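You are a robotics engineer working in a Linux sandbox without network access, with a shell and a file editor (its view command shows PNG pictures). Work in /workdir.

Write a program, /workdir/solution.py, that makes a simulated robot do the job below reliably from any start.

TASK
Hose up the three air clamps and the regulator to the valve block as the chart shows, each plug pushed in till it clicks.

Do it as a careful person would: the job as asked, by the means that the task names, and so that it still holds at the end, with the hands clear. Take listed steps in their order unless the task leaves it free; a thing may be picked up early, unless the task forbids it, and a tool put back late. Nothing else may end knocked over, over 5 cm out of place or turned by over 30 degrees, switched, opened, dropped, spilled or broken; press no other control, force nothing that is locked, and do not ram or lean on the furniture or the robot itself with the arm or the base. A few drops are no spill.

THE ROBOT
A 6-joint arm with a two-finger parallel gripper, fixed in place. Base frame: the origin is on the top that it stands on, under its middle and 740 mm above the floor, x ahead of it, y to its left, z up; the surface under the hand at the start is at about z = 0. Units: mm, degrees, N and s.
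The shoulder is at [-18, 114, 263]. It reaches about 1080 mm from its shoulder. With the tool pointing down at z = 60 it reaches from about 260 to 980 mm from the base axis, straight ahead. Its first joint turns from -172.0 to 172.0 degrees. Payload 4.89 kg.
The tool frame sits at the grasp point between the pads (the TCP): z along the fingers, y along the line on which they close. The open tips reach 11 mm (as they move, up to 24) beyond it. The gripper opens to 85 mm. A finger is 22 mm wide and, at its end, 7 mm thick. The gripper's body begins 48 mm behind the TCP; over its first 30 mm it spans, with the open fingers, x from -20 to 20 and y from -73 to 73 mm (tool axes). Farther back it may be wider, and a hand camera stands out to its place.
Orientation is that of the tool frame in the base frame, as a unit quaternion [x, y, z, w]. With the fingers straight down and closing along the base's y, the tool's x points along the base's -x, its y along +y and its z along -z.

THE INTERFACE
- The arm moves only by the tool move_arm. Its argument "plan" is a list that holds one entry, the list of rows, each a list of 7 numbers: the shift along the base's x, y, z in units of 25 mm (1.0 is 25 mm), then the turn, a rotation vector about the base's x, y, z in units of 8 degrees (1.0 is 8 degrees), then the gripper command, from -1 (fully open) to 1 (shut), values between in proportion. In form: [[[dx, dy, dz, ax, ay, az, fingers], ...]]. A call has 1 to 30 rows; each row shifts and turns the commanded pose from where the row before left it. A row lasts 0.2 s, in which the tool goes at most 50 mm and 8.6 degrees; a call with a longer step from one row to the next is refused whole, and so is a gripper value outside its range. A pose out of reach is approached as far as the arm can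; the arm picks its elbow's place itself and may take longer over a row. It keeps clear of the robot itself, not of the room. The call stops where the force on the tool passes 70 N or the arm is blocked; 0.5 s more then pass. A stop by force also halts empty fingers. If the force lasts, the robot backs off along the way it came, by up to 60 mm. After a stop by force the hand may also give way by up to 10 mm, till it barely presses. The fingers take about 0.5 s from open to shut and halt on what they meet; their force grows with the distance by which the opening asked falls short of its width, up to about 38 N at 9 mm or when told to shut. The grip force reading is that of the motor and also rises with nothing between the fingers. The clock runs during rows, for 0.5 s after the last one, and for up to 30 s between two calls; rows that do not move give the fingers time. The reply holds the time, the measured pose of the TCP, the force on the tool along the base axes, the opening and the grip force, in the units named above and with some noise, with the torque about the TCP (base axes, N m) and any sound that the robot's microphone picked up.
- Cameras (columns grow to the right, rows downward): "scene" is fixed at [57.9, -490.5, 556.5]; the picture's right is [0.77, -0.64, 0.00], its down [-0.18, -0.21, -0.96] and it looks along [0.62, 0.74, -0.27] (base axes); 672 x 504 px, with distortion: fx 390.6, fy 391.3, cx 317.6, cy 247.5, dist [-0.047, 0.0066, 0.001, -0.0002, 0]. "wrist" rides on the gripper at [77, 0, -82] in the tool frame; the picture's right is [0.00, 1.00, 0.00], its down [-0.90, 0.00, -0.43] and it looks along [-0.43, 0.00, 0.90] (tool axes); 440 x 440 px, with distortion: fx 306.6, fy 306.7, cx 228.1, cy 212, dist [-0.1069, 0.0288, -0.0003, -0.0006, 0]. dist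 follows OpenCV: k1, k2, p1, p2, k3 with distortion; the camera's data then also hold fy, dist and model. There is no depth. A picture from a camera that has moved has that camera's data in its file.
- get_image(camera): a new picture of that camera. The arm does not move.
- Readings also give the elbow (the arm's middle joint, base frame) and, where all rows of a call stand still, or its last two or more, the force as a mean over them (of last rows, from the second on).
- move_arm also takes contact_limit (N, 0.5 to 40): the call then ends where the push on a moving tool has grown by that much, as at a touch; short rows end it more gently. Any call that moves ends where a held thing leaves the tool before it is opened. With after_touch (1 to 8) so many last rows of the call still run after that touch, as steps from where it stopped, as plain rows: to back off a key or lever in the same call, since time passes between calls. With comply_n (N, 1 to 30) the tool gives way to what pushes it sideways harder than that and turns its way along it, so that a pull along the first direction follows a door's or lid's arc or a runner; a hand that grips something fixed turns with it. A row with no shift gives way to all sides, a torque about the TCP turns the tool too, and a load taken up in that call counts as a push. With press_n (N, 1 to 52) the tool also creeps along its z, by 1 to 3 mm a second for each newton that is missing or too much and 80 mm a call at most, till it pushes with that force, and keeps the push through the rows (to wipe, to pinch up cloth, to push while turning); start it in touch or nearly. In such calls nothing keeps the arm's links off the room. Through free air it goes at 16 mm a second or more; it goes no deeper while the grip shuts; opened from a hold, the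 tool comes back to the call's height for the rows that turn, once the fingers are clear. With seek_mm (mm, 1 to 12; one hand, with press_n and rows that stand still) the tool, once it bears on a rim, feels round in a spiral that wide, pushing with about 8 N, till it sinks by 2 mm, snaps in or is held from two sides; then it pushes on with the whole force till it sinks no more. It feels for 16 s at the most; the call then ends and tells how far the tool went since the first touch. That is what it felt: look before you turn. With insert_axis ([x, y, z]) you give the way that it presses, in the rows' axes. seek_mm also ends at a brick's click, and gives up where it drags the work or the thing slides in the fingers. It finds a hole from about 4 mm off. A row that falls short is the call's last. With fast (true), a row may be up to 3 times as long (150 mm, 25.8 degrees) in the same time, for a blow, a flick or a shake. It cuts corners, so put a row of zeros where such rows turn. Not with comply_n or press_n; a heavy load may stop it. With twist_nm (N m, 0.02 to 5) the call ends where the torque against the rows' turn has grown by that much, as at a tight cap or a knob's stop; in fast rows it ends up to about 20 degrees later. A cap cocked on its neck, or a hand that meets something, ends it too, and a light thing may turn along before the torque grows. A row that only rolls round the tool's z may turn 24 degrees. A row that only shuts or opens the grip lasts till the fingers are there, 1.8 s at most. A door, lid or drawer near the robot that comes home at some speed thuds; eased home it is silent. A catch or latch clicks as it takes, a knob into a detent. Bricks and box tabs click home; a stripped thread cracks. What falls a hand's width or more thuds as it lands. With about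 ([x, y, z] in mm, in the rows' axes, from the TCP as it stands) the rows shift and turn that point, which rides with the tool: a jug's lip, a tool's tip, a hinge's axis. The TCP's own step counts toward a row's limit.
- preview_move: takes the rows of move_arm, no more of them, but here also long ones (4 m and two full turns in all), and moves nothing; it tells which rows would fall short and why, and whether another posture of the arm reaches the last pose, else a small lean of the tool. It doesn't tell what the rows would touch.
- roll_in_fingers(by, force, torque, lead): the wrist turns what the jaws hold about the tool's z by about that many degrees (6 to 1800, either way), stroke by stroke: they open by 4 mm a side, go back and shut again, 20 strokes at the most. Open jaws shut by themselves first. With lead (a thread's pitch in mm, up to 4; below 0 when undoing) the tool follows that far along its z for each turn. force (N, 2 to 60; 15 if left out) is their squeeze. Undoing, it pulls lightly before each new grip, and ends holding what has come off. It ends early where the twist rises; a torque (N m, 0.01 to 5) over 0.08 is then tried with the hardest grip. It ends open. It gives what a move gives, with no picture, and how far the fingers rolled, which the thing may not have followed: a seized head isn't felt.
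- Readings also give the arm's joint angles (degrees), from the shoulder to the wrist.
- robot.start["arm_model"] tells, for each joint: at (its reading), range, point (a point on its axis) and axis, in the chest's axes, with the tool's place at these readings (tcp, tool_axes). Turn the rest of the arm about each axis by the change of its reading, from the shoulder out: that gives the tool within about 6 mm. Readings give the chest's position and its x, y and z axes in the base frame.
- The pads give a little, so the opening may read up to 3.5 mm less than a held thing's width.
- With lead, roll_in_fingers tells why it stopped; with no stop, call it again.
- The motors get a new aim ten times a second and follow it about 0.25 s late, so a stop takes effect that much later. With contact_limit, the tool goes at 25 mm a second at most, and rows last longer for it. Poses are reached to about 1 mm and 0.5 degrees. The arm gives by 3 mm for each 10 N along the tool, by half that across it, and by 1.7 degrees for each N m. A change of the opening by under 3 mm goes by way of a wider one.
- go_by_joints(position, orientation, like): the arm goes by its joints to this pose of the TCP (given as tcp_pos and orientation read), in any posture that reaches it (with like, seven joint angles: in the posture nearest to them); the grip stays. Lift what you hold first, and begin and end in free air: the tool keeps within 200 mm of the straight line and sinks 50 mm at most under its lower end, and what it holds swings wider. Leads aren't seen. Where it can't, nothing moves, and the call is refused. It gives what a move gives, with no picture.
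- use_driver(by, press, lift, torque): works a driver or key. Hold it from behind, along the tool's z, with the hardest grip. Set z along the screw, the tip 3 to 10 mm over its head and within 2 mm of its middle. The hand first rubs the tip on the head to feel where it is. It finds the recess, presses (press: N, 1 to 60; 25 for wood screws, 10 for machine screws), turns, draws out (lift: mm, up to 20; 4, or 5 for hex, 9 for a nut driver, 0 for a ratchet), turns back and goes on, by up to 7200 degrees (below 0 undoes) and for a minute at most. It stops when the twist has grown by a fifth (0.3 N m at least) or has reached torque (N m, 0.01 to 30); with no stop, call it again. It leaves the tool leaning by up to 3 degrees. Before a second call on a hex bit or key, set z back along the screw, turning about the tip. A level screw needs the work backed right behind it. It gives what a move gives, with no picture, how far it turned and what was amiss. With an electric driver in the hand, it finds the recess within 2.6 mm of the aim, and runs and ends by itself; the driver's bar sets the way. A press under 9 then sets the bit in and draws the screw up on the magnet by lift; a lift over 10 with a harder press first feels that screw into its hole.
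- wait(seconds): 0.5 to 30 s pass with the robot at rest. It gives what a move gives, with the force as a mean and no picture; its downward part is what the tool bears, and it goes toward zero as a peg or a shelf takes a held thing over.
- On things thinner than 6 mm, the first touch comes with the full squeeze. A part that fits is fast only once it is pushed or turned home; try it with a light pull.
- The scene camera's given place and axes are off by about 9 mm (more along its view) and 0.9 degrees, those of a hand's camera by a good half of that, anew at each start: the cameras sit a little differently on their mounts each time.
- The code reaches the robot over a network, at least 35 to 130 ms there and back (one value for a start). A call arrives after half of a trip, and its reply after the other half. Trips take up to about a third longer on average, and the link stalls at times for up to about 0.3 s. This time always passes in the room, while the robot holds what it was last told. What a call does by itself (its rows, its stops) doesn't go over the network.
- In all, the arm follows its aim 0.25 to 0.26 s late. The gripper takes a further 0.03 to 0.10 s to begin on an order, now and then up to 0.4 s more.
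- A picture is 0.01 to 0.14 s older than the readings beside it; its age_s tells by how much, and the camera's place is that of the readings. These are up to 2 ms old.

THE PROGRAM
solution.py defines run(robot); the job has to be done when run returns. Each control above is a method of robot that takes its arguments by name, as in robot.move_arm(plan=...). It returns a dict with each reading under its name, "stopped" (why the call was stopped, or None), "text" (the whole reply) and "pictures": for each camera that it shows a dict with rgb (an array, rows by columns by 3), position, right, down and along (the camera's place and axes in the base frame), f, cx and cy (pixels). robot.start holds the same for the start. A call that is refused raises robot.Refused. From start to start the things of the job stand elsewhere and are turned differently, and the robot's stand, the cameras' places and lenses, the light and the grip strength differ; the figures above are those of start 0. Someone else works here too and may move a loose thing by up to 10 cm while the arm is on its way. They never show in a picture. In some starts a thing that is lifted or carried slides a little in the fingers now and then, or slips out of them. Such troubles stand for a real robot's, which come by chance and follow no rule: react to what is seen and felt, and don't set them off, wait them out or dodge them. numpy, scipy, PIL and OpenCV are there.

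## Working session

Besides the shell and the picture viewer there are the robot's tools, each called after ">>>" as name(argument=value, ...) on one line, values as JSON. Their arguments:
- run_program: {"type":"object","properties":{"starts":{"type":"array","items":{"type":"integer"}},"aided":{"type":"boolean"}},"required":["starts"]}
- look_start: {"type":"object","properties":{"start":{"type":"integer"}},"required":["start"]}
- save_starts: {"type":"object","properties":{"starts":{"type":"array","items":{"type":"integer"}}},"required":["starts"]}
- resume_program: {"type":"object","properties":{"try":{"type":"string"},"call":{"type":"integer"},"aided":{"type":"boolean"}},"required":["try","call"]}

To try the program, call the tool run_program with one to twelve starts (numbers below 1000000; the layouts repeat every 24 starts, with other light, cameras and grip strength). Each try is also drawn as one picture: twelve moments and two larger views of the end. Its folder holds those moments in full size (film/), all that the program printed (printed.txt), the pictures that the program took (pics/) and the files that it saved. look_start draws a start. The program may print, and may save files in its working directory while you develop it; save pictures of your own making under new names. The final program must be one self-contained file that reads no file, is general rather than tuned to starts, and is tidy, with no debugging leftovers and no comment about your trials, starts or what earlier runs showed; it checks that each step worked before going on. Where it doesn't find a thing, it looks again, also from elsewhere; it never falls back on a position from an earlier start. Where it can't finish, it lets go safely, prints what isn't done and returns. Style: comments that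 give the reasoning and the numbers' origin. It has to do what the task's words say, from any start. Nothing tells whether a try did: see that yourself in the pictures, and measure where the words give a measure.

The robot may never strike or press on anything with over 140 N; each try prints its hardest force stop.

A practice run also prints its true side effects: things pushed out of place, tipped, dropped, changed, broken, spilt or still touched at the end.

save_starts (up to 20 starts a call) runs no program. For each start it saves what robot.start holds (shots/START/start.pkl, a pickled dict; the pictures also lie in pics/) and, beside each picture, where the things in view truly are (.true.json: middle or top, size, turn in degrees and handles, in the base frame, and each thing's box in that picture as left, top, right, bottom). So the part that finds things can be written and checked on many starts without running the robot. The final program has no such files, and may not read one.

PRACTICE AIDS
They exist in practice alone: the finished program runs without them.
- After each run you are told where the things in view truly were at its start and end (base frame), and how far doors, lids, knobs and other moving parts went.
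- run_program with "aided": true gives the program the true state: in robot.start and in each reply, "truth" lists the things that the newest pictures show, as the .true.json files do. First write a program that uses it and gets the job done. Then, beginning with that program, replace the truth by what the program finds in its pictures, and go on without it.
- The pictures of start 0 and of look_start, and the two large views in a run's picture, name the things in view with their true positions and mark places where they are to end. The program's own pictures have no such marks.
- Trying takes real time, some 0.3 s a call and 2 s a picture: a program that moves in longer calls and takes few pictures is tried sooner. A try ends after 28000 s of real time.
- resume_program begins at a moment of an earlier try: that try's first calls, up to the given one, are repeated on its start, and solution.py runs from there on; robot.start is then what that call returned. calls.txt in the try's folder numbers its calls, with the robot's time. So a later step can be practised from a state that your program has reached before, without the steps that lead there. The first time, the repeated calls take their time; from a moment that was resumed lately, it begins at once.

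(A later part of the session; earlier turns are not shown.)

>>> run_program(starts=[209,204,214,199,203,206,200,192,201,207,208,213])

```text
start 209: the program ran to its end; ended at 2567 s after 1330 calls; force stops 0; side effects: none; picture: runs/028_start209/film.png
truly, at the start (base frame, mm): red air hose middle [215.0, -255.0, 4.0]; red hose plug middle [186.0, -129.0, 8.0], turned 2.0 degrees; red hose plug middle [233.0, -128.0, 8.0], turned 2.0 degrees; blue air hose middle [366.0, -330.0, 4.0]; blue hose plug middle [325.0, -208.0, 8.0], turned 8.0 degrees; blue hose plug middle [372.0, -202.0, 8.0], turned 8.0 degrees; yellow air hose middle [449.0, -282.0, 4.0]; yellow hose plug middle [441.0, -153.0, 8.0], turned -7.0 degrees; yellow hose plug middle [487.0, -158.0, 8.0], turned -7.0 degrees; blue air hose middle [576.0, -244.0, 4.0]; blue hose plug middle [554.0, -117.0, 8.0], turned 0.0 degrees; blue hose plug middle [601.0, -117.0, 8.0], turned 0.0 degrees; yellow air hose middle [752.0, -259.0, 19.0]; yellow hose plug middle [667.0, -166.0, 9.0], turned -122.0 degrees; yellow hose plug middle [690.0, -151.0, 8.0], turned -150.0 degrees; blue air hose middle [814.0, -297.0, 19.0]
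truly, at the end (base frame, mm): red air hose middle [349.0, -188.0, 41.0]; red hose plug middle [255.0, -69.0, 50.0], turned 0.0 degrees; red hose plug middle [442.0, -69.0, 50.0], turned 0.0 degrees; blue air hose middle [444.0, -185.0, 39.0]; blue hose plug middle [337.0, -69.0, 50.0], turned 0.0 degrees; blue hose plug middle [550.0, -69.0, 50.0], turned 0.0 degrees; yellow air hose middle [480.0, -184.0, 37.0]; yellow hose plug middle [373.0, -69.0, 50.0], turned 0.0 degrees; yellow hose plug middle [586.0, -69.0, 50.0], turned 0.0 degrees; blue air hose middle [603.0, -179.0, 33.0]; blue hose plug middle [478.0, -69.0, 50.0], turned 1.0 degrees; blue hose plug middle [727.0, -69.0, 50.0], turned -1.0 degrees; yellow air hose middle [633.0, -173.0, 34.0]; yellow hose plug middle [763.0, -70.0, 50.0], turned 179.0 degrees; yellow hose plug middle [514.0, -69.0, 50.0], turned -180.0 degrees; blue air hose middle [745.0, -164.0, 49.0]
RESULT 14 2567.0 []

start 204: the program ran to its end; ended at 1217 s after 659 calls; force stops 0; side effects: none; picture: runs/028_start204/film.png
truly, at the start (base frame, mm): red air hose middle [370.0, 103.0, 4.0]; red hose plug middle [243.0, 131.0, 8.0], turned 67.0 degrees; red hose plug middle [262.0, 174.0, 8.0], turned 67.0 degrees; blue air hose middle [382.0, 285.0, 6.0]; blue hose plug middle [264.0, 241.0, 9.0], turned -64.0 degrees; blue hose plug middle [259.0, 280.0, 8.0], turned -94.0 degrees; yellow air hose middle [366.0, 350.0, 6.0]; yellow hose plug middle [239.0, 342.0, 8.0], turned 83.0 degrees; yellow hose plug middle [240.0, 384.0, 8.0], turned 84.0 degrees; blue air hose middle [337.0, 444.0, 4.0]; blue hose plug middle [216.0, 489.0, 8.0], turned 59.0 degrees; blue hose plug middle [241.0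, 529.0, 8.0], turned 59.0 degrees; yellow air hose middle [360.0, 690.0, 13.0]; yellow hose plug middle [277.0, 596.0, 9.0], turned -35.0 degrees; yellow hose plug middle [253.0, 624.0, 9.0], turned -62.0 degrees; blue air hose middle [351.0, 629.0, 8.0]
truly, at the end (base frame, mm): red air hose middle [289.0, 299.0, 43.0]; red hose plug middle [169.0, 205.0, 50.0], turned 90.0 degrees; red hose plug middle [169.0, 392.0, 50.0], turned 90.0 degrees; blue air hose middle [285.0, 392.0, 42.0]; blue hose plug middle [169.0, 500.0, 50.0], turned -90.0 degrees; blue hose plug middle [169.0, 287.0, 50.0], turned -89.0 degrees; yellow air hose middle [285.0, 429.0, 38.0]; yellow hose plug middle [169.0, 323.0, 50.0], turned 91.0 degrees; yellow hose plug middle [169.0, 536.0, 50.0], turned 89.0 degrees; blue air hose middle [279.0, 552.0, 33.0]; blue hose plug middle [169.0, 428.0, 50.0], turned 91.0 degrees; blue hose plug middle [169.0, 676.0, 50.0], turned 89.0 degrees; yellow air hose middle [277.0, 588.0, 33.0]; yellow hose plug middle [169.0, 712.0, 50.0], turned -92.0 degrees; yellow hose plug middle [169.0, 464.0, 50.0], turned -89.0 degrees; blue air hose middle [286.0, 675.0, 38.0]
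RESULT 14 1217.0 []

start 214: the program ran to its end; ended at 1325 s after 718 calls; force stops 0; side effects: none; picture: runs/028_start214/film.png
truly, at the start (base frame, mm): red air hose middle [176.0, -308.0, 4.0]; red hose plug middle [200.0, -181.0, 8.0], turned -21.0 degrees; red hose plug middle [244.0, -199.0, 8.0], turned -21.0 degrees; blue air hose middle [328.0, -309.0, 4.0]; blue hose plug middle [311.0, -181.0, 8.0], turned -3.0 degrees; blue hose plug middle [358.0, -184.0, 8.0], turned -3.0 degrees; yellow air hose middle [466.0, -280.0, 4.0]; yellow hose plug middle [410.0, -164.0, 8.0], turned 15.0 degrees; yellow hose plug middle [456.0, -152.0, 8.0], turned 15.0 degrees; blue air hose middle [563.0, -259.0, 6.0]; blue hose plug middle [540.0, -130.0, 8.0], turned 0.0 degrees; blue hose plug middle [598.0, -135.0, 8.0], turned -5.0 degrees; yellow air hose middle [578.0, -291.0, 9.0]; yellow hose plug middle [643.0, -183.0, 9.0], turned -40.0 degrees; yellow hose plug middle [671.0, -202.0, 9.0], turned -38.0 degrees; blue air hose middle [833.0, -312.0, 9.0]
truly, at the end (base frame, mm): red air hose middle [349.0, -188.0, 38.0]; red hose plug middle [255.0, -69.0, 50.0], turned 1.0 degrees; red hose plug middle [442.0, -69.0, 50.0], turned 0.0 degrees; blue air hose middle [446.0, -184.0, 37.0]; blue hose plug middle [337.0, -69.0, 50.0], turned 1.0 degrees; blue hose plug middle [550.0, -69.0, 50.0], turned 0.0 degrees; yellow air hose middle [480.0, -184.0, 35.0]; yellow hose plug middle [373.0, -69.0, 50.0], turned 1.0 degrees; yellow hose plug middle [586.0, -69.0, 50.0], turned -1.0 degrees; blue air hose middle [609.0, -176.0, 31.0]; blue hose plug middle [478.0, -69.0, 50.0], turned 1.0 degrees; blue hose plug middle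 [727.0, -69.0, 50.0], turned -1.0 degrees; yellow air hose middle [630.0, -177.0, 34.0]; yellow hose plug middle [514.0, -69.0, 50.0], turned 0.0 degrees; yellow hose plug middle [762.0, -69.0, 50.0], turned -1.0 degrees; blue air hose middle [729.0, -186.0, 41.0]
RESULT 14 1324.6 []

start 199: the program ran to its end; ended at 1346 s after 736 calls; force stops 0; side effects: none; picture: runs/028_start199/film.png
truly, at the start (base frame, mm): red air hose middle [489.0, 213.0, 4.0]; red hose plug middle [361.0, 201.0, 8.0], turned 85.0 degrees; red hose plug middle [365.0, 247.0, 8.0], turned 85.0 degrees; blue air hose middle [391.0, 315.0, 4.0]; blue hose plug middle [262.0, 307.0, 8.0], turned 83.0 degrees; blue hose plug middle [268.0, 353.0, 8.0], turned 83.0 degrees; yellow air hose middle [416.0, 428.0, 4.0]; yellow hose plug middle [287.0, 421.0, 8.0], turned 82.0 degrees; yellow hose plug middle [294.0, 468.0, 8.0], turned 82.0 degrees; blue air hose middle [413.0, 487.0, 7.0]; blue hose plug middle [290.0, 495.0, 9.0], turned -87.0 degrees; blue hose plug middle [296.0, 537.0, 8.0], turned -118.0 degrees; yellow air hose middle [407.0, 595.0, 4.0]; yellow hose plug middle [283.0, 624.0, 8.0], turned 66.0 degrees; yellow hose plug middle [295.0, 660.0, 8.0], turned 69.0 degrees; blue air hose middle [438.0, 760.0, 7.0]
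truly, at the end (base frame, mm): red air hose middle [337.0, 349.0, 38.0]; red hose plug middle [218.0, 255.0, 50.0], turned 90.0 degrees; red hose plug middle [218.0, 442.0, 50.0], turned 90.0 degrees; blue air hose middle [333.0, 445.0, 36.0]; blue hose plug middle [218.0, 337.0, 50.0], turned 90.0 degrees; blue hose plug middle [218.0, 550.0, 50.0], turned 90.0 degrees; yellow air hose middle [330.0, 485.0, 32.0]; yellow hose plug middle [218.0, 373.0, 50.0], turned 91.0 degrees; yellow hose plug middle [218.0, 586.0, 50.0], turned 90.0 degrees; blue air hose middle [327.0, 602.0, 34.0]; blue hose plug middle [218.0, 727.0, 50.0], turned -91.0 degrees; blue hose plug middle [218.0, 478.0, 50.0], turned -89.0 degrees; yellow air hose middle [326.0, 638.0, 30.0]; yellow hose plug middle [218.0, 514.0, 50.0], turned 91.0 degrees; yellow hose plug middle [218.0, 763.0, 50.0], turned 89.0 degrees; blue air hose middle [334.0, 724.0, 37.0]
RESULT 14 1346.3 []

start 203: the program ran to its end; ended at 2716 s after 1548 calls; force stops 0; side effects: none; picture: runs/028_start203/film.png
truly, at the start (base frame, mm): red air hose middle [281.0, -301.0, 9.0]; red hose plug middle [169.0, -236.0, 8.0], turned 50.0 degrees; red hose plug middle [192.0, -211.0, 8.0], turned 54.0 degrees; blue air hose middle [307.0, -291.0, 6.0]; blue hose plug middle [264.0, -175.0, 9.0], turned -153.0 degrees; blue hose plug middle [292.0, -165.0, 8.0], turned -178.0 degrees; yellow air hose middle [442.0, -292.0, 4.0]; yellow hose plug middle [411.0, -167.0, 8.0], turned 4.0 degrees; yellow hose plug middle [458.0, -164.0, 8.0], turned 3.0 degrees; blue air hose middle [529.0, -277.0, 4.0]; blue hose plug middle [546.0, -148.0, 8.0], turned -18.0 degrees; blue hose plug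 middle [590.0, -164.0, 8.0], turned -18.0 degrees; yellow air hose middle [646.0, -268.0, 4.0]; yellow hose plug middle [645.0, -139.0, 8.0], turned -10.0 degrees; yellow hose plug middle [692.0, -147.0, 8.0], turned -10.0 degrees; blue air hose middle [826.0, -269.0, 14.0]
truly, at the end (base frame, mm): red air hose middle [349.0, -188.0, 41.0]; red hose plug middle [255.0, -69.0, 50.0], turned 0.0 degrees; red hose plug middle [442.0, -69.0, 50.0], turned 0.0 degrees; blue air hose middle [444.0, -185.0, 40.0]; blue hose plug middle [550.0, -69.0, 50.0], turned 180.0 degrees; blue hose plug middle [337.0, -69.0, 50.0], turned -179.0 degrees; yellow air hose middle [480.0, -184.0, 36.0]; yellow hose plug middle [373.0, -69.0, 50.0], turned 1.0 degrees; yellow hose plug middle [586.0, -69.0, 50.0], turned -1.0 degrees; blue air hose middle [602.0, -178.0, 33.0]; blue hose plug middle [478.0, -69.0, 50.0], turned 1.0 degrees; blue hose plug middle [727.0, -69.0, 50.0], turned -1.0 degrees; yellow air hose middle [637.0, -179.0, 34.0]; yellow hose plug middle [514.0, -69.0, 50.0], turned 1.0 degrees; yellow hose plug middle [762.0, -69.0, 50.0], turned -1.0 degrees; blue air hose middle [726.0, -187.0, 44.0]
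RESULT 12 2716.1 []

start 206: the program ran to its end; ended at 1297 s after 686 calls; force stops 0; side effects: none; picture: runs/028_start206/film.png
truly, at the start (base frame, mm): red air hose middle [450.0, 163.0, 4.0]; red hose plug middle [326.0, 199.0, 8.0], turned 64.0 degrees; red hose plug middle [342.0, 232.0, 8.0], turned 68.0 degrees; blue air hose middle [390.0, 285.0, 4.0]; blue hose plug middle [269.0, 322.0, 8.0], turned 62.0 degrees; blue hose plug middle [285.0, 364.0, 8.0], turned 62.0 degrees; yellow air hose middle [469.0, 482.0, 4.0]; yellow hose plug middle [346.0, 443.0, 8.0], turned 97.0 degrees; yellow hose plug middle [341.0, 489.0, 8.0], turned 97.0 degrees; blue air hose middle [412.0, 598.0, 4.0]; blue hose plug middle [292.0, 548.0, 8.0], turned 102.0 degrees; blue hose plug middle [283.0, 594.0, 8.0], turned 102.0 degrees; yellow air hose middle [408.0, 692.0, 11.0]; yellow hose plug middle [291.0, 649.0, 9.0], turned -64.0 degrees; yellow hose plug middle [284.0, 675.0, 8.0], turned -89.0 degrees; blue air hose middle [409.0, 720.0, 5.0]
truly, at the end (base frame, mm): red air hose middle [339.0, 349.0, 42.0]; red hose plug middle [219.0, 255.0, 50.0], turned 91.0 degrees; red hose plug middle [219.0, 442.0, 50.0], turned 90.0 degrees; blue air hose middle [335.0, 445.0, 41.0]; blue hose plug middle [219.0, 337.0, 50.0], turned 91.0 degrees; blue hose plug middle [219.0, 550.0, 50.0], turned 89.0 degrees; yellow air hose middle [333.0, 485.0, 38.0]; yellow hose plug middle [219.0, 373.0, 50.0], turned 91.0 degrees; yellow hose plug middle [219.0, 586.0, 50.0], turned 90.0 degrees; blue air hose middle [330.0, 603.0, 38.0]; blue hose plug middle [219.0, 478.0, 50.0], turned 91.0 degrees; blue hose plug middle [220.0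, 726.0, 50.0], turned 89.0 degrees; yellow air hose middle [308.0, 644.0, 29.0]; yellow hose plug middle [220.0, 763.0, 50.0], turned -90.0 degrees; yellow hose plug middle [219.0, 514.0, 50.0], turned -90.0 degrees; blue air hose middle [335.0, 723.0, 35.0]
RESULT 14 1296.9 []

start 200: the program ran to its end; ended at 1422 s after 752 calls; force stops 0; side effects: none; picture: runs/028_start200/film.png
truly, at the start (base frame, mm): red air hose middle [460.0, 192.0, 4.0]; red hose plug middle [337.0, 153.0, 8.0], turned 97.0 degrees; red hose plug middle [331.0, 199.0, 8.0], turned 98.0 degrees; blue air hose middle [395.0, 349.0, 5.0]; blue hose plug middle [302.0, 260.0, 8.0], turned 123.0 degrees; blue hose plug middle [275.0, 300.0, 8.0], turned 122.0 degrees; yellow air hose middle [433.0, 344.0, 13.0]; yellow hose plug middle [308.0, 357.0, 8.0], turned -92.0 degrees; yellow hose plug middle [317.0, 391.0, 8.0], turned -114.0 degrees; blue air hose middle [394.0, 444.0, 6.0]; blue hose plug middle [271.0, 483.0, 8.0], turned 63.0 degrees; blue hose plug middle [291.0, 521.0, 8.0], turned 64.0 degrees; yellow air hose middle [462.0, 553.0, 4.0]; yellow hose plug middle [334.0, 565.0, 8.0], turned 74.0 degrees; yellow hose plug middle [347.0, 610.0, 8.0], turned 74.0 degrees; blue air hose middle [395.0, 689.0, 4.0]
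truly, at the end (base frame, mm): red air hose middle [339.0, 299.0, 44.0]; red hose plug middle [219.0, 205.0, 50.0], turned 90.0 degrees; red hose plug middle [219.0, 392.0, 50.0], turned 90.0 degrees; blue air hose middle [334.0, 393.0, 35.0]; blue hose plug middle [219.0, 287.0, 50.0], turned 90.0 degrees; blue hose plug middle [219.0, 500.0, 50.0], turned 90.0 degrees; yellow air hose middle [335.0, 430.0, 40.0]; yellow hose plug middle [219.0, 535.0, 50.0], turned -91.0 degrees; yellow hose plug middle [219.0, 323.0, 50.0], turned -89.0 degrees; blue air hose middle [328.0, 551.0, 32.0]; blue hose plug middle [219.0, 428.0, 50.0], turned 91.0 degrees; blue hose plug middle [219.0, 676.0, 50.0], turned 89.0 degrees; yellow air hose middle [328.0, 588.0, 33.0]; yellow hose plug middle [219.0, 464.0, 50.0], turned 91.0 degrees; yellow hose plug middle [219.0, 713.0, 50.0], turned 89.0 degrees; blue air hose middle [335.0, 673.0, 34.0]
RESULT 14 1422.2 []

start 192: the program ran to its end; ended at 2403 s after 1270 calls; force stops 0; side effects: none; picture: runs/028_start192/film.png
truly, at the start (base frame, mm): red air hose middle [437.0, 128.0, 4.0]; red hose plug middle [318.0, 179.0, 8.0], turned 56.0 degrees; red hose plug middle [344.0, 218.0, 8.0], turned 56.0 degrees; blue air hose middle [408.0, 268.0, 4.0]; blue hose plug middle [279.0, 277.0, 8.0], turned 75.0 degrees; blue hose plug middle [292.0, 323.0, 8.0], turned 75.0 degrees; yellow air hose middle [425.0, 596.0, 17.0]; yellow hose plug middle [382.0, 477.0, 10.0], turned -16.0 degrees; yellow hose plug middle [357.0, 493.0, 10.0], turned -39.0 degrees; blue air hose middle [402.0, 470.0, 4.0]; blue hose plug middle [286.0, 528.0, 8.0], turned 54.0 degrees; blue hose plug middle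 [314.0, 563.0, 8.0], turned 54.0 degrees; yellow air hose middle [404.0, 668.0, 4.0]; yellow hose plug middle [286.0, 620.0, 8.0], turned 101.0 degrees; yellow hose plug middle [274.0, 664.0, 8.0], turned 101.0 degrees; blue air hose middle [468.0, 678.0, 10.0]
truly, at the end (base frame, mm): red air hose middle [338.0, 349.0, 39.0]; red hose plug middle [219.0, 255.0, 50.0], turned 90.0 degrees; red hose plug middle [219.0, 442.0, 50.0], turned 90.0 degrees; blue air hose middle [335.0, 445.0, 38.0]; blue hose plug middle [220.0, 337.0, 50.0], turned 91.0 degrees; blue hose plug middle [219.0, 550.0, 50.0], turned 89.0 degrees; yellow air hose middle [331.0, 483.0, 32.0]; yellow hose plug middle [220.0, 586.0, 50.0], turned -91.0 degrees; yellow hose plug middle [219.0, 373.0, 50.0], turned -89.0 degrees; blue air hose middle [329.0, 606.0, 36.0]; blue hose plug middle [219.0, 478.0, 50.0], turned 91.0 degrees; blue hose plug middle [220.0, 727.0, 50.0], turned 89.0 degrees; yellow air hose middle [327.0, 629.0, 34.0]; yellow hose plug middle [220.0, 514.0, 50.0], turned 91.0 degrees; yellow hose plug middle [220.0, 763.0, 50.0], turned 89.0 degrees; blue air hose middle [335.0, 723.0, 37.0]
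RESULT 14 2403.0 ['thud']

start 201: the program ran to its end; ended at 1048 s after 575 calls; force stops 0; side effects: none; picture: runs/028_start201/film.png
truly, at the start (base frame, mm): red air hose middle [326.0, 105.0, 4.0]; red hose plug middle [197.0, 116.0, 8.0], turned 75.0 degrees; red hose plug middle [209.0, 161.0, 8.0], turned 75.0 degrees; blue air hose middle [366.0, 202.0, 4.0]; blue hose plug middle [243.0, 242.0, 8.0], turned 61.0 degrees; blue hose plug middle [266.0, 283.0, 8.0], turned 61.0 degrees; yellow air hose middle [351.0, 388.0, 4.0]; yellow hose plug middle [233.0, 336.0, 8.0], turned 103.0 degrees; yellow hose plug middle [222.0, 382.0, 8.0], turned 103.0 degrees; blue air hose middle [388.0, 491.0, 4.0]; blue hose plug middle [259.0, 483.0, 8.0], turned 83.0 degrees; blue hose plug middle [264.0, 530.0, 8.0], turned 83.0 degrees; yellow air hose middle [366.0, 598.0, 4.0]; yellow hose plug middle [240.0, 572.0, 8.0], turned 91.0 degrees; yellow hose plug middle [239.0, 619.0, 8.0], turned 91.0 degrees; blue air hose middle [412.0, 687.0, 4.0]
truly, at the end (base frame, mm): red air hose middle [287.0, 300.0, 33.0]; red hose plug middle [170.0, 205.0, 50.0], turned 89.0 degrees; red hose plug middle [169.0, 392.0, 50.0], turned 90.0 degrees; blue air hose middle [284.0, 395.0, 35.0]; blue hose plug middle [169.0, 287.0, 50.0], turned 90.0 degrees; blue hose plug middle [169.0, 500.0, 50.0], turned 90.0 degrees; yellow air hose middle [282.0, 434.0, 31.0]; yellow hose plug middle [169.0, 323.0, 50.0], turned 91.0 degrees; yellow hose plug middle [169.0, 536.0, 50.0], turned 89.0 degrees; blue air hose middle [277.0, 552.0, 30.0]; blue hose plug middle [169.0, 428.0, 50.0], turned 91.0 degrees; blue hose plug middle [169.0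, 677.0, 50.0], turned 89.0 degrees; yellow air hose middle [278.0, 588.0, 32.0]; yellow hose plug middle [169.0, 464.0, 50.0], turned 91.0 degrees; yellow hose plug middle [169.0, 713.0, 50.0], turned 89.0 degrees; blue air hose middle [283.0, 669.0, 30.0]
RESULT 14 1047.4 []

start 207: the program ran to its end; ended at 1285 s after 675 calls; force stops 0; side effects: none; picture: runs/028_start207/film.png
truly, at the start (base frame, mm): red air hose middle [470.0, 341.0, 9.0]; red hose plug middle [352.0, 283.0, 8.0], turned 105.0 degrees; red hose plug middle [340.0, 338.0, 9.0], turned 103.0 degrees; blue air hose middle [395.0, 338.0, 10.0]; blue hose plug middle [270.0, 333.0, 8.0], turned 81.0 degrees; blue hose plug middle [275.0, 380.0, 8.0], turned 82.0 degrees; yellow air hose middle [435.0, 433.0, 4.0]; yellow hose plug middle [306.0, 427.0, 8.0], turned 82.0 degrees; yellow hose plug middle [312.0, 474.0, 8.0], turned 82.0 degrees; blue air hose middle [429.0, 582.0, 4.0]; blue hose plug middle [307.0, 540.0, 8.0], turned 99.0 degrees; blue hose plug middle [300.0, 587.0, 8.0], turned 99.0 degrees; yellow air hose middle [409.0, 703.0, 16.0]; yellow hose plug middle [299.0, 641.0, 8.0], turned 109.0 degrees; yellow hose plug middle [283.0, 685.0, 8.0], turned 109.0 degrees; blue air hose middle [474.0, 679.0, 4.0]
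truly, at the end (base frame, mm): red air hose middle [337.0, 349.0, 37.0]; red hose plug middle [218.0, 255.0, 50.0], turned 90.0 degrees; red hose plug middle [218.0, 442.0, 50.0], turned 89.0 degrees; blue air hose middle [333.0, 443.0, 38.0]; blue hose plug middle [218.0, 337.0, 50.0], turned 91.0 degrees; blue hose plug middle [218.0, 550.0, 50.0], turned 89.0 degrees; yellow air hose middle [313.0, 484.0, 51.0]; yellow hose plug middle [219.0, 373.0, 50.0], turned 90.0 degrees; yellow hose plug middle [218.0, 586.0, 50.0], turned 90.0 degrees; blue air hose middle [327.0, 602.0, 31.0]; blue hose plug middle [218.0, 478.0, 50.0], turned 91.0 degrees; blue hose plug middle [218.0, 726.0, 50.0], turned 89.0 degrees; yellow air hose middle [329.0, 640.0, 37.0]; yellow hose plug middle [219.0, 514.0, 50.0], turned 91.0 degrees; yellow hose plug middle [218.0, 762.0, 50.0], turned 89.0 degrees; blue air hose middle [336.0, 723.0, 41.0]
RESULT 14 1285.0 []

start 208: the program ran to its end; ended at 2524 s after 1348 calls; force stops 1, the hardest at 70 N; side effects: none; picture: runs/028_start208/film.png
truly, at the start (base frame, mm): red air hose middle [383.0, 216.0, 4.0]; red hose plug middle [268.0, 156.0, 8.0], turned 107.0 degrees; red hose plug middle [254.0, 201.0, 8.0], turned 107.0 degrees; blue air hose middle [445.0, 374.0, 4.0]; blue hose plug middle [320.0, 341.0, 8.0], turned 94.0 degrees; blue hose plug middle [317.0, 384.0, 8.0], turned 97.0 degrees; yellow air hose middle [378.0, 404.0, 7.0]; yellow hose plug middle [257.0, 374.0, 10.0], turned -68.0 degrees; yellow hose plug middle [254.0, 406.0, 8.0], turned -96.0 degrees; blue air hose middle [360.0, 466.0, 6.0]; blue hose plug middle [237.0, 495.0, 8.0], turned 66.0 degrees; blue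 hose plug middle [245.0, 524.0, 8.0], turned 72.0 degrees; yellow air hose middle [383.0, 666.0, 8.0]; yellow hose plug middle [317.0, 561.0, 9.0], turned -27.0 degrees; yellow hose plug middle [280.0, 592.0, 8.0], turned -56.0 degrees; blue air hose middle [350.0, 682.0, 12.0]
truly, at the end (base frame, mm): red air hose middle [289.0, 299.0, 44.0]; red hose plug middle [169.0, 205.0, 50.0], turned 91.0 degrees; red hose plug middle [169.0, 392.0, 50.0], turned 90.0 degrees; blue air hose middle [285.0, 395.0, 42.0]; blue hose plug middle [169.0, 287.0, 50.0], turned 91.0 degrees; blue hose plug middle [169.0, 500.0, 50.0], turned 90.0 degrees; yellow air hose middle [284.0, 429.0, 36.0]; yellow hose plug middle [169.0, 536.0, 50.0], turned -91.0 degrees; yellow hose plug middle [169.0, 323.0, 50.0], turned -89.0 degrees; blue air hose middle [276.0, 551.0, 27.0]; blue hose plug middle [169.0, 428.0, 50.0], turned 91.0 degrees; blue hose plug middle [169.0, 677.0, 50.0], turned 89.0 degrees; yellow air hose middle [277.0, 589.0, 28.0]; yellow hose plug middle [170.0, 713.0, 50.0], turned -90.0 degrees; yellow hose plug middle [170.0, 464.0, 50.0], turned -89.0 degrees; blue air hose middle [265.0, 678.0, 48.0]
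RESULT 14 2523.8 ['thud, thud', 'thud', 'thud']

start 213: the program ran to its end; ended at 1098 s after 586 calls; force stops 0; side effects: none; picture: runs/028_start213/film.png
truly, at the start (base frame, mm): red air hose middle [208.0, -286.0, 4.0]; red hose plug middle [214.0, -157.0, 8.0], turned -13.0 degrees; red hose plug middle [260.0, -168.0, 8.0], turned -13.0 degrees; blue air hose middle [413.0, -392.0, 9.0]; blue hose plug middle [327.0, -301.0, 10.0], turned -129.0 degrees; blue hose plug middle [359.0, -279.0, 8.0], turned -160.0 degrees; yellow air hose middle [417.0, -394.0, 9.0]; yellow hose plug middle [440.0, -269.0, 8.0], turned -21.0 degrees; yellow hose plug middle [484.0, -282.0, 8.0], turned -22.0 degrees; blue air hose middle [524.0, -300.0, 4.0]; blue hose plug middle [504.0, -170.0, 8.0], turned -10.0 degrees; blue hose plug middle [550.0, -178.0, 8.0], turned -10.0 degrees; yellow air hose middle [647.0, -341.0, 4.0]; yellow hose plug middle [657.0, -213.0, 8.0], turned -15.0 degrees; yellow hose plug middle [702.0, -225.0, 8.0], turned -15.0 degrees; blue air hose middle [771.0, -347.0, 4.0]
truly, at the end (base frame, mm): red air hose middle [350.0, -239.0, 44.0]; red hose plug middle [255.0, -119.0, 50.0], turned 1.0 degrees; red hose plug middle [442.0, -119.0, 50.0], turned 0.0 degrees; blue air hose middle [443.0, -234.0, 39.0]; blue hose plug middle [550.0, -119.0, 50.0], turned 180.0 degrees; blue hose plug middle [337.0, -120.0, 50.0], turned -179.0 degrees; yellow air hose middle [479.0, -233.0, 32.0]; yellow hose plug middle [373.0, -119.0, 50.0], turned 1.0 degrees; yellow hose plug middle [586.0, -119.0, 50.0], turned 0.0 degrees; blue air hose middle [607.0, -228.0, 33.0]; blue hose plug middle [478.0, -119.0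, 50.0], turned 1.0 degrees; blue hose plug middle [727.0, -119.0, 50.0], turned -1.0 degrees; yellow air hose middle [638.0, -227.0, 31.0]; yellow hose plug middle [514.0, -119.0, 50.0], turned 1.0 degrees; yellow hose plug middle [763.0, -119.0, 50.0], turned -1.0 degrees; blue air hose middle [723.0, -236.0, 35.0]
RESULT 14 1098.0 []
```

```bash
cd /workdir/dev; python3 brief.py 028_start203 028_start208 | cut -c1-260
```

```text
== 028_start203

#0 s421 hose [y(444,-98,-46), y(426,-83,-28)]X0 2; 
#1 s320 hose [b(310,-108,31), b(344,-92,29)] 2; 
#2 s-187 hose [r(-271,-178,50), r(-248,-152,54)] 1 afresh [tube a-136 l10.0 o26 c7.1] -200 pick r(-271,-178,50) [tube a-136 l10.0 o26 c7.1] h1.4 f0 w5.8 move laid [-223. -240. 21.]; 
#3 s-200 hose [r(-239,-108,5), r(-220,-110,15)] 1; 
#4 s-86 hose [b(-148,-113,-15), b(-175,-115,13)]X0 2; 
#5 s16 hose [y(-30,-110,4), y(16,-107,2)] 2; #6 1A b(102,-92,-20); 
#9 s146 mate (b(159,-72,-41), 20, 8) 92; #10 1B y(203,-83,-10); #13 ORANGE OPEN y(234,-85,-49); #16 ORANGE CLOSE b(159,-72,-41); 
#19 s320 hose [b(310,-107,29), b(344,-91,29)] 1 pick b(309,-108,27) [body a-6 l45 o30 e[ 2. -4.] x[ 18. -12.] c1.2] h0.5 f2 w17.1 3A r0 False home True; #22 WHITE CLOSE b(344,-66,-38); 
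#25 s421 hose [y(457,-93,-66), y(468,-109,-62)] 1 afresh [tube a-136 l35 y2 r0.0 o26 e[ 3. -7.] x[0. 0.] c7.3] 420 pick y(457,-93,-66) [tube a-136 l35 y2 r0.0 o26 e[ 3. -7.] x[0. 0.] c7.3] h1.0 f2 w5.4 move laid [ 407. -243. 19.] stopped [ 405. -273. 49.] [-2.
#26 s353 hose [y(498,-245,-87)] 1; 
#27 s393 hose [y(498,-245,-86)] 1 pick y(496,-246,-88) [body a-6 l45 o30 c4.0] h0.9 f1 w16.8 move lay [ 418. -125.] -27 1.9; 
#29 s373 hose [y(422,-124,-33)] 1; 
#30 s320 hose [y(422,-124,-34)] 2 pick y(421,-125,-34) [body a-6 l45 o30 c4.0] h0.7 f1 w17.2 move lay [ 414. -116.] -18 0.2; 
#32 s427 hose [y(417,-112,-28)] 1; 
#33 s373 hose [y(417,-112,-28)] 1 afresh [tube a-136 l10 y-17 r0.0 o26 c6.4] 420 pick y(417,-112,-28) [tube a-136 l10 y-17 r0.0 o26 c6.4] h1.2 f1 w5.3 move laid [ 412. -240. 20.]; 
#34 s353 hose [y(470,-232,-78)] 1; 
#35 s393 hose [y(470,-231,-76)] 1 pick y(468,-232,-79) [body a-6 l45 o30 c4.0] h0.9 f0 w17.0 move lay [ 422. -159.] -32 1.1; 
#37 s373 hose [y(432,-152,-42)] 1; 
#38 s257 hose [y(432,-152,-41)] 2 pick y(432,-153,-44) [body a-6 l45 o30 c4.0] h1.1 f1 w17.5 move lay [ 416. -136.] -21 0.3; 
#40 s480 hose [y(420,-133,-34)] 1; 
#41 s373 hose [y(420,-133,-34)] 1 afresh [tube a-135 l10 y-23 r0.0 o26 c6.4] 420 pick y(420,-133,-34) [tube a-135 l10 y-23 r0.0 o26 c6.4] h0.9 f0 w5.6 move laid [ 410. -239. 19.]; 
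#42 s353 hose [y(466,-227,-76)] 1; 
#43 s393 hose [y(466,-228,-76)] 1 pick y(464,-228,-76) [body a-6 l45 o30 c4.0] h0.8 f0 w17.1 move lay [ 418. -156.] -32 1.0; 
#45 s373 hose [y(427,-154,-40)] 1; 
#46 s320 hose [y(427,-154,-39)] 2 pick y(426,-156,-39) [body a-6 l45 o30 c4.0] h0.9 f1 w17.5 move lay [ 419. -146.] -22 0.2; 
#48 s427 hose [y(427,-144,-37)] 1; #49 2B y(17,-108,1); #52 GREEN OPEN y(-20,-94,52); 
#55 s-86 hose [b(-148,-114,-14), b(-175,-115,13)]X0 1 pick b(-148,-114,-13) [body a4 l25 o24 c8.9] h1.2 f1 w17.5 move lay [-252. -162.] 16 3.7; #57 2A b(-170,-136,4); 
#60 s-2 mate (b(-168,-159,83), 14, 14) 80 wedge 5.7 f4 wedge 5.5 f4 pick b(-166,-159,85) [body! a-6 l45 o23 c8.8] h6.2 f1 w15.2 move lay [ -64. -111.] 54 2.1; 
#62 s58 mate (b(-68,-111,57), 17, 17) 80 wedge 5.9 f7 wedge 5.9 f3 pick b(-66,-113,56) [body! a-6 l45 o23 e[ 3. -2.] c10.4] h6.3 f1 w14.9 move lay [ -68. -111.] 55 2.4; 
#64 s-62 mate (b(-68,-110,58), 15, 15) 80 wedge 5.8 f4 wedge 5.6 f3 pick b(-68,-110,57) [body! a-6 l45 o23 e[ 3. -2.] c10.5] h6.1 f1 w15.3 move lay [ -68. -110.] 55 2.4; 
#66 s-2 mate (b(-68,-107,57), 16, 16) 80 wedge 6.1 f4 wedge 5.9 f5 pick b(-67,-108,56) [body! a-6 l45 o23 e[ 3. -2.] c10.2] h6.3 f1 w14.9 move lay [ -68. -107.] 54 2.6; 
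#68 s58 mate (b(-70,-106,57), 17, 17) 80 wedge 5.9 f5 wedge 5.7 f3 pick b(-68,-108,56) [body! a-6 l45 o23 e[ 3. -2.] c10.4] h6.1 f1 w15.4 move lay [ -70. -114.] 56 2.7; 
#70 s-62 mate (b(-70,-112,58), 14, 14) 80 wedge 6.0 f5 wedge 5.7 f6 pick b(-70,-112,56) [body! a-6 l45 o23 e[ 3. -2.] c10.2] h6.4 f1 w15.1 move lay [ -70. -112.] 55 2.5; 
#72 s-2 mate (b(-71,-108,57), 15, 15) 80 wedge 5.8 f4 wedge 5.6 f4 pick b(-69,-109,56) [body! a-6 l45 o23 e[ 3. -2.] c10.3] h6.0 f1 w15.3 move lay [ -71. -116.] 56 2.6; 
#74 s58 mate (b(-72,-111,57), 15, 15) 80 wedge 5.9 f4 wedge 5.7 f4 pick b(-70,-112,56) [body! a-6 l45 o23 e[ 3. -2.] c9.8] h6.2 f1 w15.3 move lay [ -72. -111.] 55 2.7; 
#76 s-62 mate (b(-72,-108,56), 14, 14) 80 wedge 5.9 f4 wedge 5.7 f5 pick b(-71,-108,56) [body! a-6 l45 o23 e[ 3. -2.] c10.2] h6.4 f1 w15.6 move lay [ -72. -116.] 56 2.7; 
#78 s-187 hose [r(-192,-122,68), r(-177,-90,70)] 1 afresh [tube a-166 l10 y-3 r0.0 o26 c5.1] -190 pick r(-192,-122,68) [tube a-166 l10 y-3 r0.0 o26 c5.1] h1.0 f1 w5.8 move laid [-212. -269. 20.]; #79 P r(-162,-106,0); #82 REGULATOR OUT r(-225,-111,47); 
#85 s360; 
#86 s150; 
#87 s-80; 
#88 s421 hose [y(427,-144,-37)] 1; 
#89 s361 hose [y(427,-144,-37)] 1; 
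#90 s480 hose [y(427,-144,-37)] 1 pick y(426,-145,-36) [body a-6 l45 o30 c4.0] h0.5 f2 w17.2 move lay [ 419. -136.] -20 0.2; 
#92 s421 hose [y(425,-132,-35)] 1; 
#93 s261 hose [y(424,-132,-34)] 1 pick y(424,-133,-35) [body a-6 l45 o30 c4.0] h0.7 f1 w17.1 move lay [ 416. -124.] -19 0.2; 
#95 s480 hose [y(419,-124,-31)] 1; 
#96 s421 hose [y(419,-124,-31)] 1 afresh [tube a-135 l10 y-19 r0.0 o26 c6.6] 420 pick y(419,-124,-31) [tube a-135 l10 y-19 r0.0 o26 c6.6] h1.2 f0 w5.4 move laid [ 410. -240. 20.]; 
#97 s361 hose [y(469,-229,-76)] 1; 
#98 s480 hose [y(469,-230,-76)] 1 pick y(467,-230,-76) [body a-6 l45 o30 c4.0] h1.0 f1 w17.2 move lay [ 421. -158.] -32 1.0; 
#100 s421 hose [y(433,-151,-40)] 1; 
#101 s71 hose None 0; 
#102 s480 hose [y(433,-151,-41)] 1; 
#103 s421 hose [y(433,-151,-41)] 1 afresh [tube a-136 l10 y-8 r0.0 o26 c6.7] 420 pick y(433,-151,-41) [tube a-136 l10 y-8 r0.0 o26 c6.7] h1.0 f1 w5.2 move laid [ 412. -240. 21.]; 
#104 s361 hose [y(487,-214,-72)] 1; 
#105 s480 hose [y(487,-214,-72)] 1 pick y(484,-214,-72) [body a-6 l45 o30 c4.0] h0.8 f1 w17.1 move lay [ 415. -126.] -24 1.3; 
#107 s421 hose [y(419,-122,-32)] 1; 
#108 s261 hose [y(419,-122,-32)] 1 pick y(418,-123,-31) [body a-6 l45 o30 c4.0] h1.3 f1 w17.3 move lay [ 419. -114.] -18 0.2; 
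#110 s480 hose [y(420,-114,-28)] 1; #111 GREEN CLOSE b(-88,-155,73); 
#114 s360; 
#115 s150; 
#116 s-80; 
#117 s421 hose [y(420,-114,-28)] 1; 
#118 s361 hose [y(420,-114,-28)] 1; 
#119 s480 hose [y(420,-114,-28)] 1 pick y(419,-115,-27) [body a-6 l45 o30 c4.0] h1.0 f0 w17.1 move lay [ 420. -106.] -17 0.2; 
#121 s421 hose [y(419,-107,-28)] 1; 
#122 s261 hose [y(419,-107,-28)] 1 pick y(418,-108,-28) [body a-6 l45 o30 c4.0] h1.1 f2 w17.2 move lay [419. -99.] -17 0.2; 
#124 s480 hose [y(415,-106,-28)] 1; 
#125 s421 hose [y(415,-106,-28)] 1 afresh [tube a-136 l10 y-7 r0.0 o26 c6.4] 420 pick y(415,-106,-28) [tube a-136 l10 y-7 r0.0 o26 c6.4] h1.2 f1 w5.4 move laid [ 416. -241. 20.]; 
#126 s361 hose [y(489,-211,-71)] 1; 
#127 s480 hose [y(489,-211,-72)] 1 pick y(486,-211,-71) [body a-6 l45 o30 c4.0] h0.9 f0 w17.1 move lay [ 417. -123.] -24 1.3; 
#129 s421 hose [y(419,-119,-31)] 1; 
#130 s71 hose None 0; 
#131 s480 hose [y(419,-120,-29)] 1; 
#132 s421 hose [y(419,-119,-30)] 1 afresh [tube a-136 l10 y-5 r0.0 o26 c6.4] 420 pick y(419,-119,-30) [tube a-136 l10 y-5 r0.0 o26 c6.4] h1.1 f0 w5.2 move laid [ 414. -240. 20.]; 
#133 s361 hose [y(481,-206,-68)] 1; 
#134 s480 hose [y(481,-206,-68)] 1 pick y(479,-206,-68) [body a-6 l45 o30 c4.0] h1.0 f1 w16.8 move lay [ 417. -142.] -26 1.1; 
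#136 s421 hose [y(423,-139,-35)] 1; 
#137 s261 hose [y(423,-138,-36)] 1 pick y(423,-140,-34) [body a-6 l45 o30 c4.0] h0.4 f0 w17.1 move lay [ 415. -130.] -20 0.2; 
#139 s480 hose [y(417,-130,-29)] 1; 
#140 s360; 
#141 s150; 
#142 s-80 Not done: 3B to WHITE OPEN RESULT 12 2716.1 [] ; 
== 028_start208

#0 s421 hose [y(439,-108,-5), y(486,-113,-8)] 2; 
#1 s320 hose [b(340,-78,-31), b(319,-71,-8)]X0 3 options [body! a8 l45 o23 c12.3] [tube a-66 l10 y-0 r0.0 o26 z3 e[4. 7.] x[0. 0.] c14.3] wedge -0.5 f6 wedge -0.7 f3 pick b(340,-80,-32) [body! a8 l45 o23 c12.3] h-0.5 f1 w17.2 move lay [ 268. -158.] -4 10.8; 
#3 s277 hose [b(264,-156,-4), b(298,-151,0)] 3 pick b(298,-152,0) [body a-6 l45 o30 c4.0] h0.0 f0 w17.3 move lay [ 354. -151.] -12 0.7; 
#5 s301 hose [b(263,-144,0), b(350,-148,-13)] 3; 
#6 s-187 hose [r(-236,-111,18), r(-191,-97,18)] 1; 
#7 s-86 hose [b(-52,-163,4), b(-8,-160,7)] 2; 
#8 s16 hose [y(13,-96,-8), y(-17,-100,22)]X0 2 pick y(14,-97,-8) [body a8 l45 o28 c6.2] h0.0 f1 w17.4 move lay [ -67. -104.] 13 0.9; 
#10 s-12 hose [y(-68,-103,15), y(-13,-90,15)] 2; #11 1A b(101,-79,-27); 
#14 s146 mate (b(148,-52,-33), 34, 7) 108; #15 1B y(197,-139,32); 
#18 s182 mate (y(167,-40,-25), 21, 9) 92 pick y(166,-41,-23) [body a-6 l45 o25 c1.7] h1.4 f1 w14.8 carry stopped row 7: the held thing left the tool; the commande [166. -47. 47.]; 
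#21 s122 mate (y(171,-37,-27), 16, 9) 87 wedge 0.8 f0 wedge -0.3 f4 pick y(170,-38,-27) [body! a-6 l45 o23 c4.0] h1.0 f1 w15.2 ORANGE OPEN r0 False| True; #25 ORANGE CLOSE b(140,-29,-25); 
#28 s320 hose [b(330,-178,-108), b(322,-212,-107)] 2 afresh [tube a-95 l10 y5 r0.0 o26 c10.1] 340 pick b(322,-212,-107) [tube a-95 l10 y5 r0.0 o26 c10.1] h0.7 f0 w4.8 move laid [ 356. -201. 20.]; 
#29 s209 hose [b(384,-228,-142), b(416,-263,-115)] 2 afresh [tube a-165 l10 y9 r0.0 o26 c4.4] 340 pick b(416,-263,-115) [tube a-165 l10 y9 r0.0 o26 c4.4] h0.2 f1 w5.5 move laid [ 339. -247. 19.]; 
#30 s325 hose [b(322,-66,-46,z50), b(344,-87,-28)] 2 pick b(318,-70,-43,z51) [body a-12 l45 o30 z44 x[-4. 4.] c4.6] h42.2 f0 w16.7 move lay [354. -50.] -21 8.9; 
#32 s280 hose [b(320,-57,-4), b(332,-68,-52,z50)] 2 pick b(318,-59,-1|0.82) [body a-5 l45 y20 r0 o39 e[-8. -3.] x[-12. -3.] c4.2] h11.9 f2 w4.9 MISS move; 
#35 s247 hose [b(342,-60,-46,z31), b(315,-53,4)]X0 2 STOP stopped in row 4: the held thing left the tool; the commanded pose is pick b(338,-65,-48,z51) [body a-6 l45 o30 z44 c4.2] h40.5 f5 w0.0 MISS move stopped [330. -73. 46.] [ 1. -1. -1.]; 
#38 s365 hose [b(336,-66,-49,z50), b(314,-53,0)]X0 1 wedge 38.5 f3 wedge 34.5 f5 pick b(335,-67,-50,z51) [body! a-6 l45 o23 z44 c9.6] h36.5 f3 w0.2 MISS move stopped [322. -76. 47.] [-1. -0. 0.]; 
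#41 s304 hose [b(341,-63,-52,z50), b(310,-51,0)]X0 2 afresh [tube a-165 l10 y10 r0.0 o26 c4.7] 340 pick b(310,-51,0) [tube a-165 l10 y10 r0.0 o26 c4.7] h1.0 f1 w5.6 move laid [ 371. -261. 20.]; 
#42 s282 hose [b(330,-67,-56,z50), b(282,-52,2)]X0 2 options [body a-11 l45 y20 r0 o39 z44 c11.4] [tube a-97 l10 y26 r0.0 o22 e[-1. -9.] x[0. 0.] c18.5] afresh [tube a-166 l10.0 o26 c4.6] 340 pick b(282,-52,2) [tube a-166 l10.0 o26 c4.6] h1.0 f1 w5.2 move laid
#44 s296 hose [b(319,-62,-11), b(336,-65,-77,z31|0.77)] 2 STOP stopped in row 4: the held thing left the tool; the commanded pose is pick b(318,-65,-10|0.78) [body a-5 l45 y10 r0 o35 e[-12. 0.] x[-16. 0.] c4.3] h3.0 f9 w0.3 MISS move stopped [305. -87. 35.] [-
#47 s285 hose [b(335,-78,-56,z31), b(320,-64,-4)]X0 2 options [stem a16 l0 o21 z28 c13.0] [tube a-135 l10 y56 r0.0 o26 z21 c17.9] afresh [tube a-166 l10 y4 r0.0 o26 c4.6] 340 pick b(320,-64,-4) [tube a-166 l10 y4 r0.0 o26 c4.6] h0.7 f1 w5.4 move laid [ 373. -2
#49 s181 hose [b(332,-77,-56,z31)] 2 STOP stopped in row 4: the held thing left the tool; the commanded pose is pick b(328,-78,-18) [body a-5 l45 y-10 r0 o35 e[ 9. 18.] c10.7] h4.5 f5 w0.0 MISS move; 
#52 s414 hose [b(301,-86,-50,z31), b(276,-73,1)]X0 1 pick b(298,-89,-48,z43) [body a8 l45 o30 z36 x[ 16. -12.] c5.4] h35.6 f0 w16.5 move lay [ 237. -198.] 4 12.6 stopped [ 240. -213. 29.] [-1. 3. 0.]; 
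#54 s269 hose [b(294,-169,-65|0.70), b(293,-126,-49)]X0 2 afresh [tube a-167 l10 y-10 r0.0 o26 c4.3] 340 pick b(293,-126,-49) [tube a-167 l10 y-10 r0.0 o26 c4.3] h0.8 f1 w5.2 move laid [ 369. -256. 22.]; 
#55 s182 hose [b(283,-126,-26|0.70), b(316,-136,-46)] 2 pick b(317,-136,-46) [body a-6 l45 o30 c4.0] h0.4 f0 w15.2 move lay [ 356. -136.] -37 0.5; 
#57 s241 hose [b(278,-128,-20|0.69), b(338,-149,-55)] 2 pick b(280,-127,-16,z21|0.72) [body a-5 l45 y-20 r0 o39 z13 c2.8] h12.6 f1 w8.4 MISS move; 
#60 s228 hose [b(285,-108,-26|0.72), b(338,-145,-52)] 2 pick b(285,-110,-29,z14|0.80) [body a-5 l45 y10 r0 o35 z7 e[-8. 3.] c4.1] h18.0 f5 w0.1 MISS move; 
#63 s180 hose [b(282,-105,0|0.83), b(343,-144,-59)] 2 STOP stopped in row 2: the force on the tool passed its limit at 70 N (the pick b(280,-105,-6) [body a-6 l45 o30 z7 e[-4. 0.] x[12. 24.] c3.2] h16.3 f2 w0.1 MISS move; 
#66 s284 hose [b(334,-142,-58)] 2; 
#67 s421 hose [y(457,-91,-14), y(492,-97,-10)] 1 pick y(457,-92,-13) [body a-6 l45 o30 e[-1. -4.] c1.2] h0.8 f1 w17.1 3B r0 False| False home True; #71 WHITE OPEN y(397,-112,-55); 
#74 s16 hose [y(-68,-103,14), y(-13,-89,14)] 1 pick y(-12,-90,14) [body a-6 l45 o30 c0.0] h1.0 f1 w15.1 stopped [ -11. -100. 25.] [-0. -1. 0.]; 
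#76 s-38 hose [y(-68,-103,15), y(-11,-87,11)] 1 pick y(-11,-88,10) [body a-6 l45 o30 c0.0] h0.9 f1 w15.2 2B r0 False| True; 
#80 s34 mate (y(-15,-102,53), 8, 8) 80 pick y(-14,-104,54) [body a-6 l45 o30 c0.0] h0.7 f1 w17.2 GREEN OPEN r0 False| True; 
#84 s-86 hose [b(-51,-163,4), b(-7,-160,5)] 1 pick b(-6,-160,5) [body a-6 l45 o30 e[8. 1.] c1.4] h14.8 f2 w29.9 MISS move; 
#87 s-42 hose [b(-52,-163,5), b(-26,-161,13)] 1 wedge 3.0 f1 wedge 0.1 f4 pick b(-25,-162,11) [body! a-6 l45 o23 e[ 1. -4.] x[-7. -4.] c6.4] h0.5 f0 w17.3 2A r0 OK; #90 GREEN CLOSE b(-56,-128,63); 
#93 s-187 hose [r(-235,-111,18), r(-191,-96,17)] 1 pick r(-190,-98,18) [body a-6 l45 o30 c0.0] h0.8 f2 w17.6 P r0 False| False home True; 
#97 s-110 mate (r(-178,-109,59), 9, 9) 80 pick r(-177,-110,59) [body a-6 l45 o30 c0.0] h1.0 f0 w17.1 REGULATOR OUT r0 False| False home True; 
#101 s360 reseat 9 1.5 True ['snap', 'snap'] 15; 
#102 s360; 
#103 s150; 
#104 s-80; 
#105 s320 hose [b(333,-142,-58)] 1; 
#106 s260 hose [b(294,-119,-29|0.73), b(332,-143,-58)] 1 afresh [tube a-166 l10 y7 r0.0 o26 c4.6] 420 pick b(332,-143,-58) [tube a-166 l10 y7 r0.0 o26 c4.6] h0.6 f1 w5.6 move laid [ 393. -262. 20.]; 
#107 s246 hose [b(327,-148,-24), b(414,-116,-7)] 1 level h5.0 w15.3 pick b(326,-150,-26,z14) [body a-6 l45 o30 z7 e[-7. 12.] x[-11. 12.] c9.0] h0.5 f1 w14.8 3A r0 False home True; 
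#110 s290 mate (b(429,-116,-67|0.81), 21, 21) 80 level h4.9 w16.8 pick b(425,-118,-66) [body a-6 l45 o30 z7 c0.0] h0.5 f1 w15.6 WHITE CLOSE r0 False| False| False lay [ 389. -188.] -77 2.8; 
#116 s230 mate (b(394,-172,-108|0.82), 29, 29) 80 level h3.7 w15.1 pick b(392,-172,-106) [body a-5 l45 y10 r0 o35 z7 c0.7] h0.5 f1 w14.9 WHITE CLOSE r0 BAD lay [ 394. -196.] -80 2.6; 
#119 s350 mate (b(400,-166,-104|0.82), 27, 27) 80 level h3.2 w15.2 pick b(397,-166,-103,z14) [body a-5 l45 y10 r0 o35 z7 c4.7] h0.4 f1 w14.9 WHITE CLOSE r0 False home True; 
#122 s360; 
#123 s150; 
#124 s-80 All 7 hoses are connected as the chart shows, and every plug has clicked. RESULT 14 2523.8 ['thud, thud', 'thud', 'thud'] ; 
```

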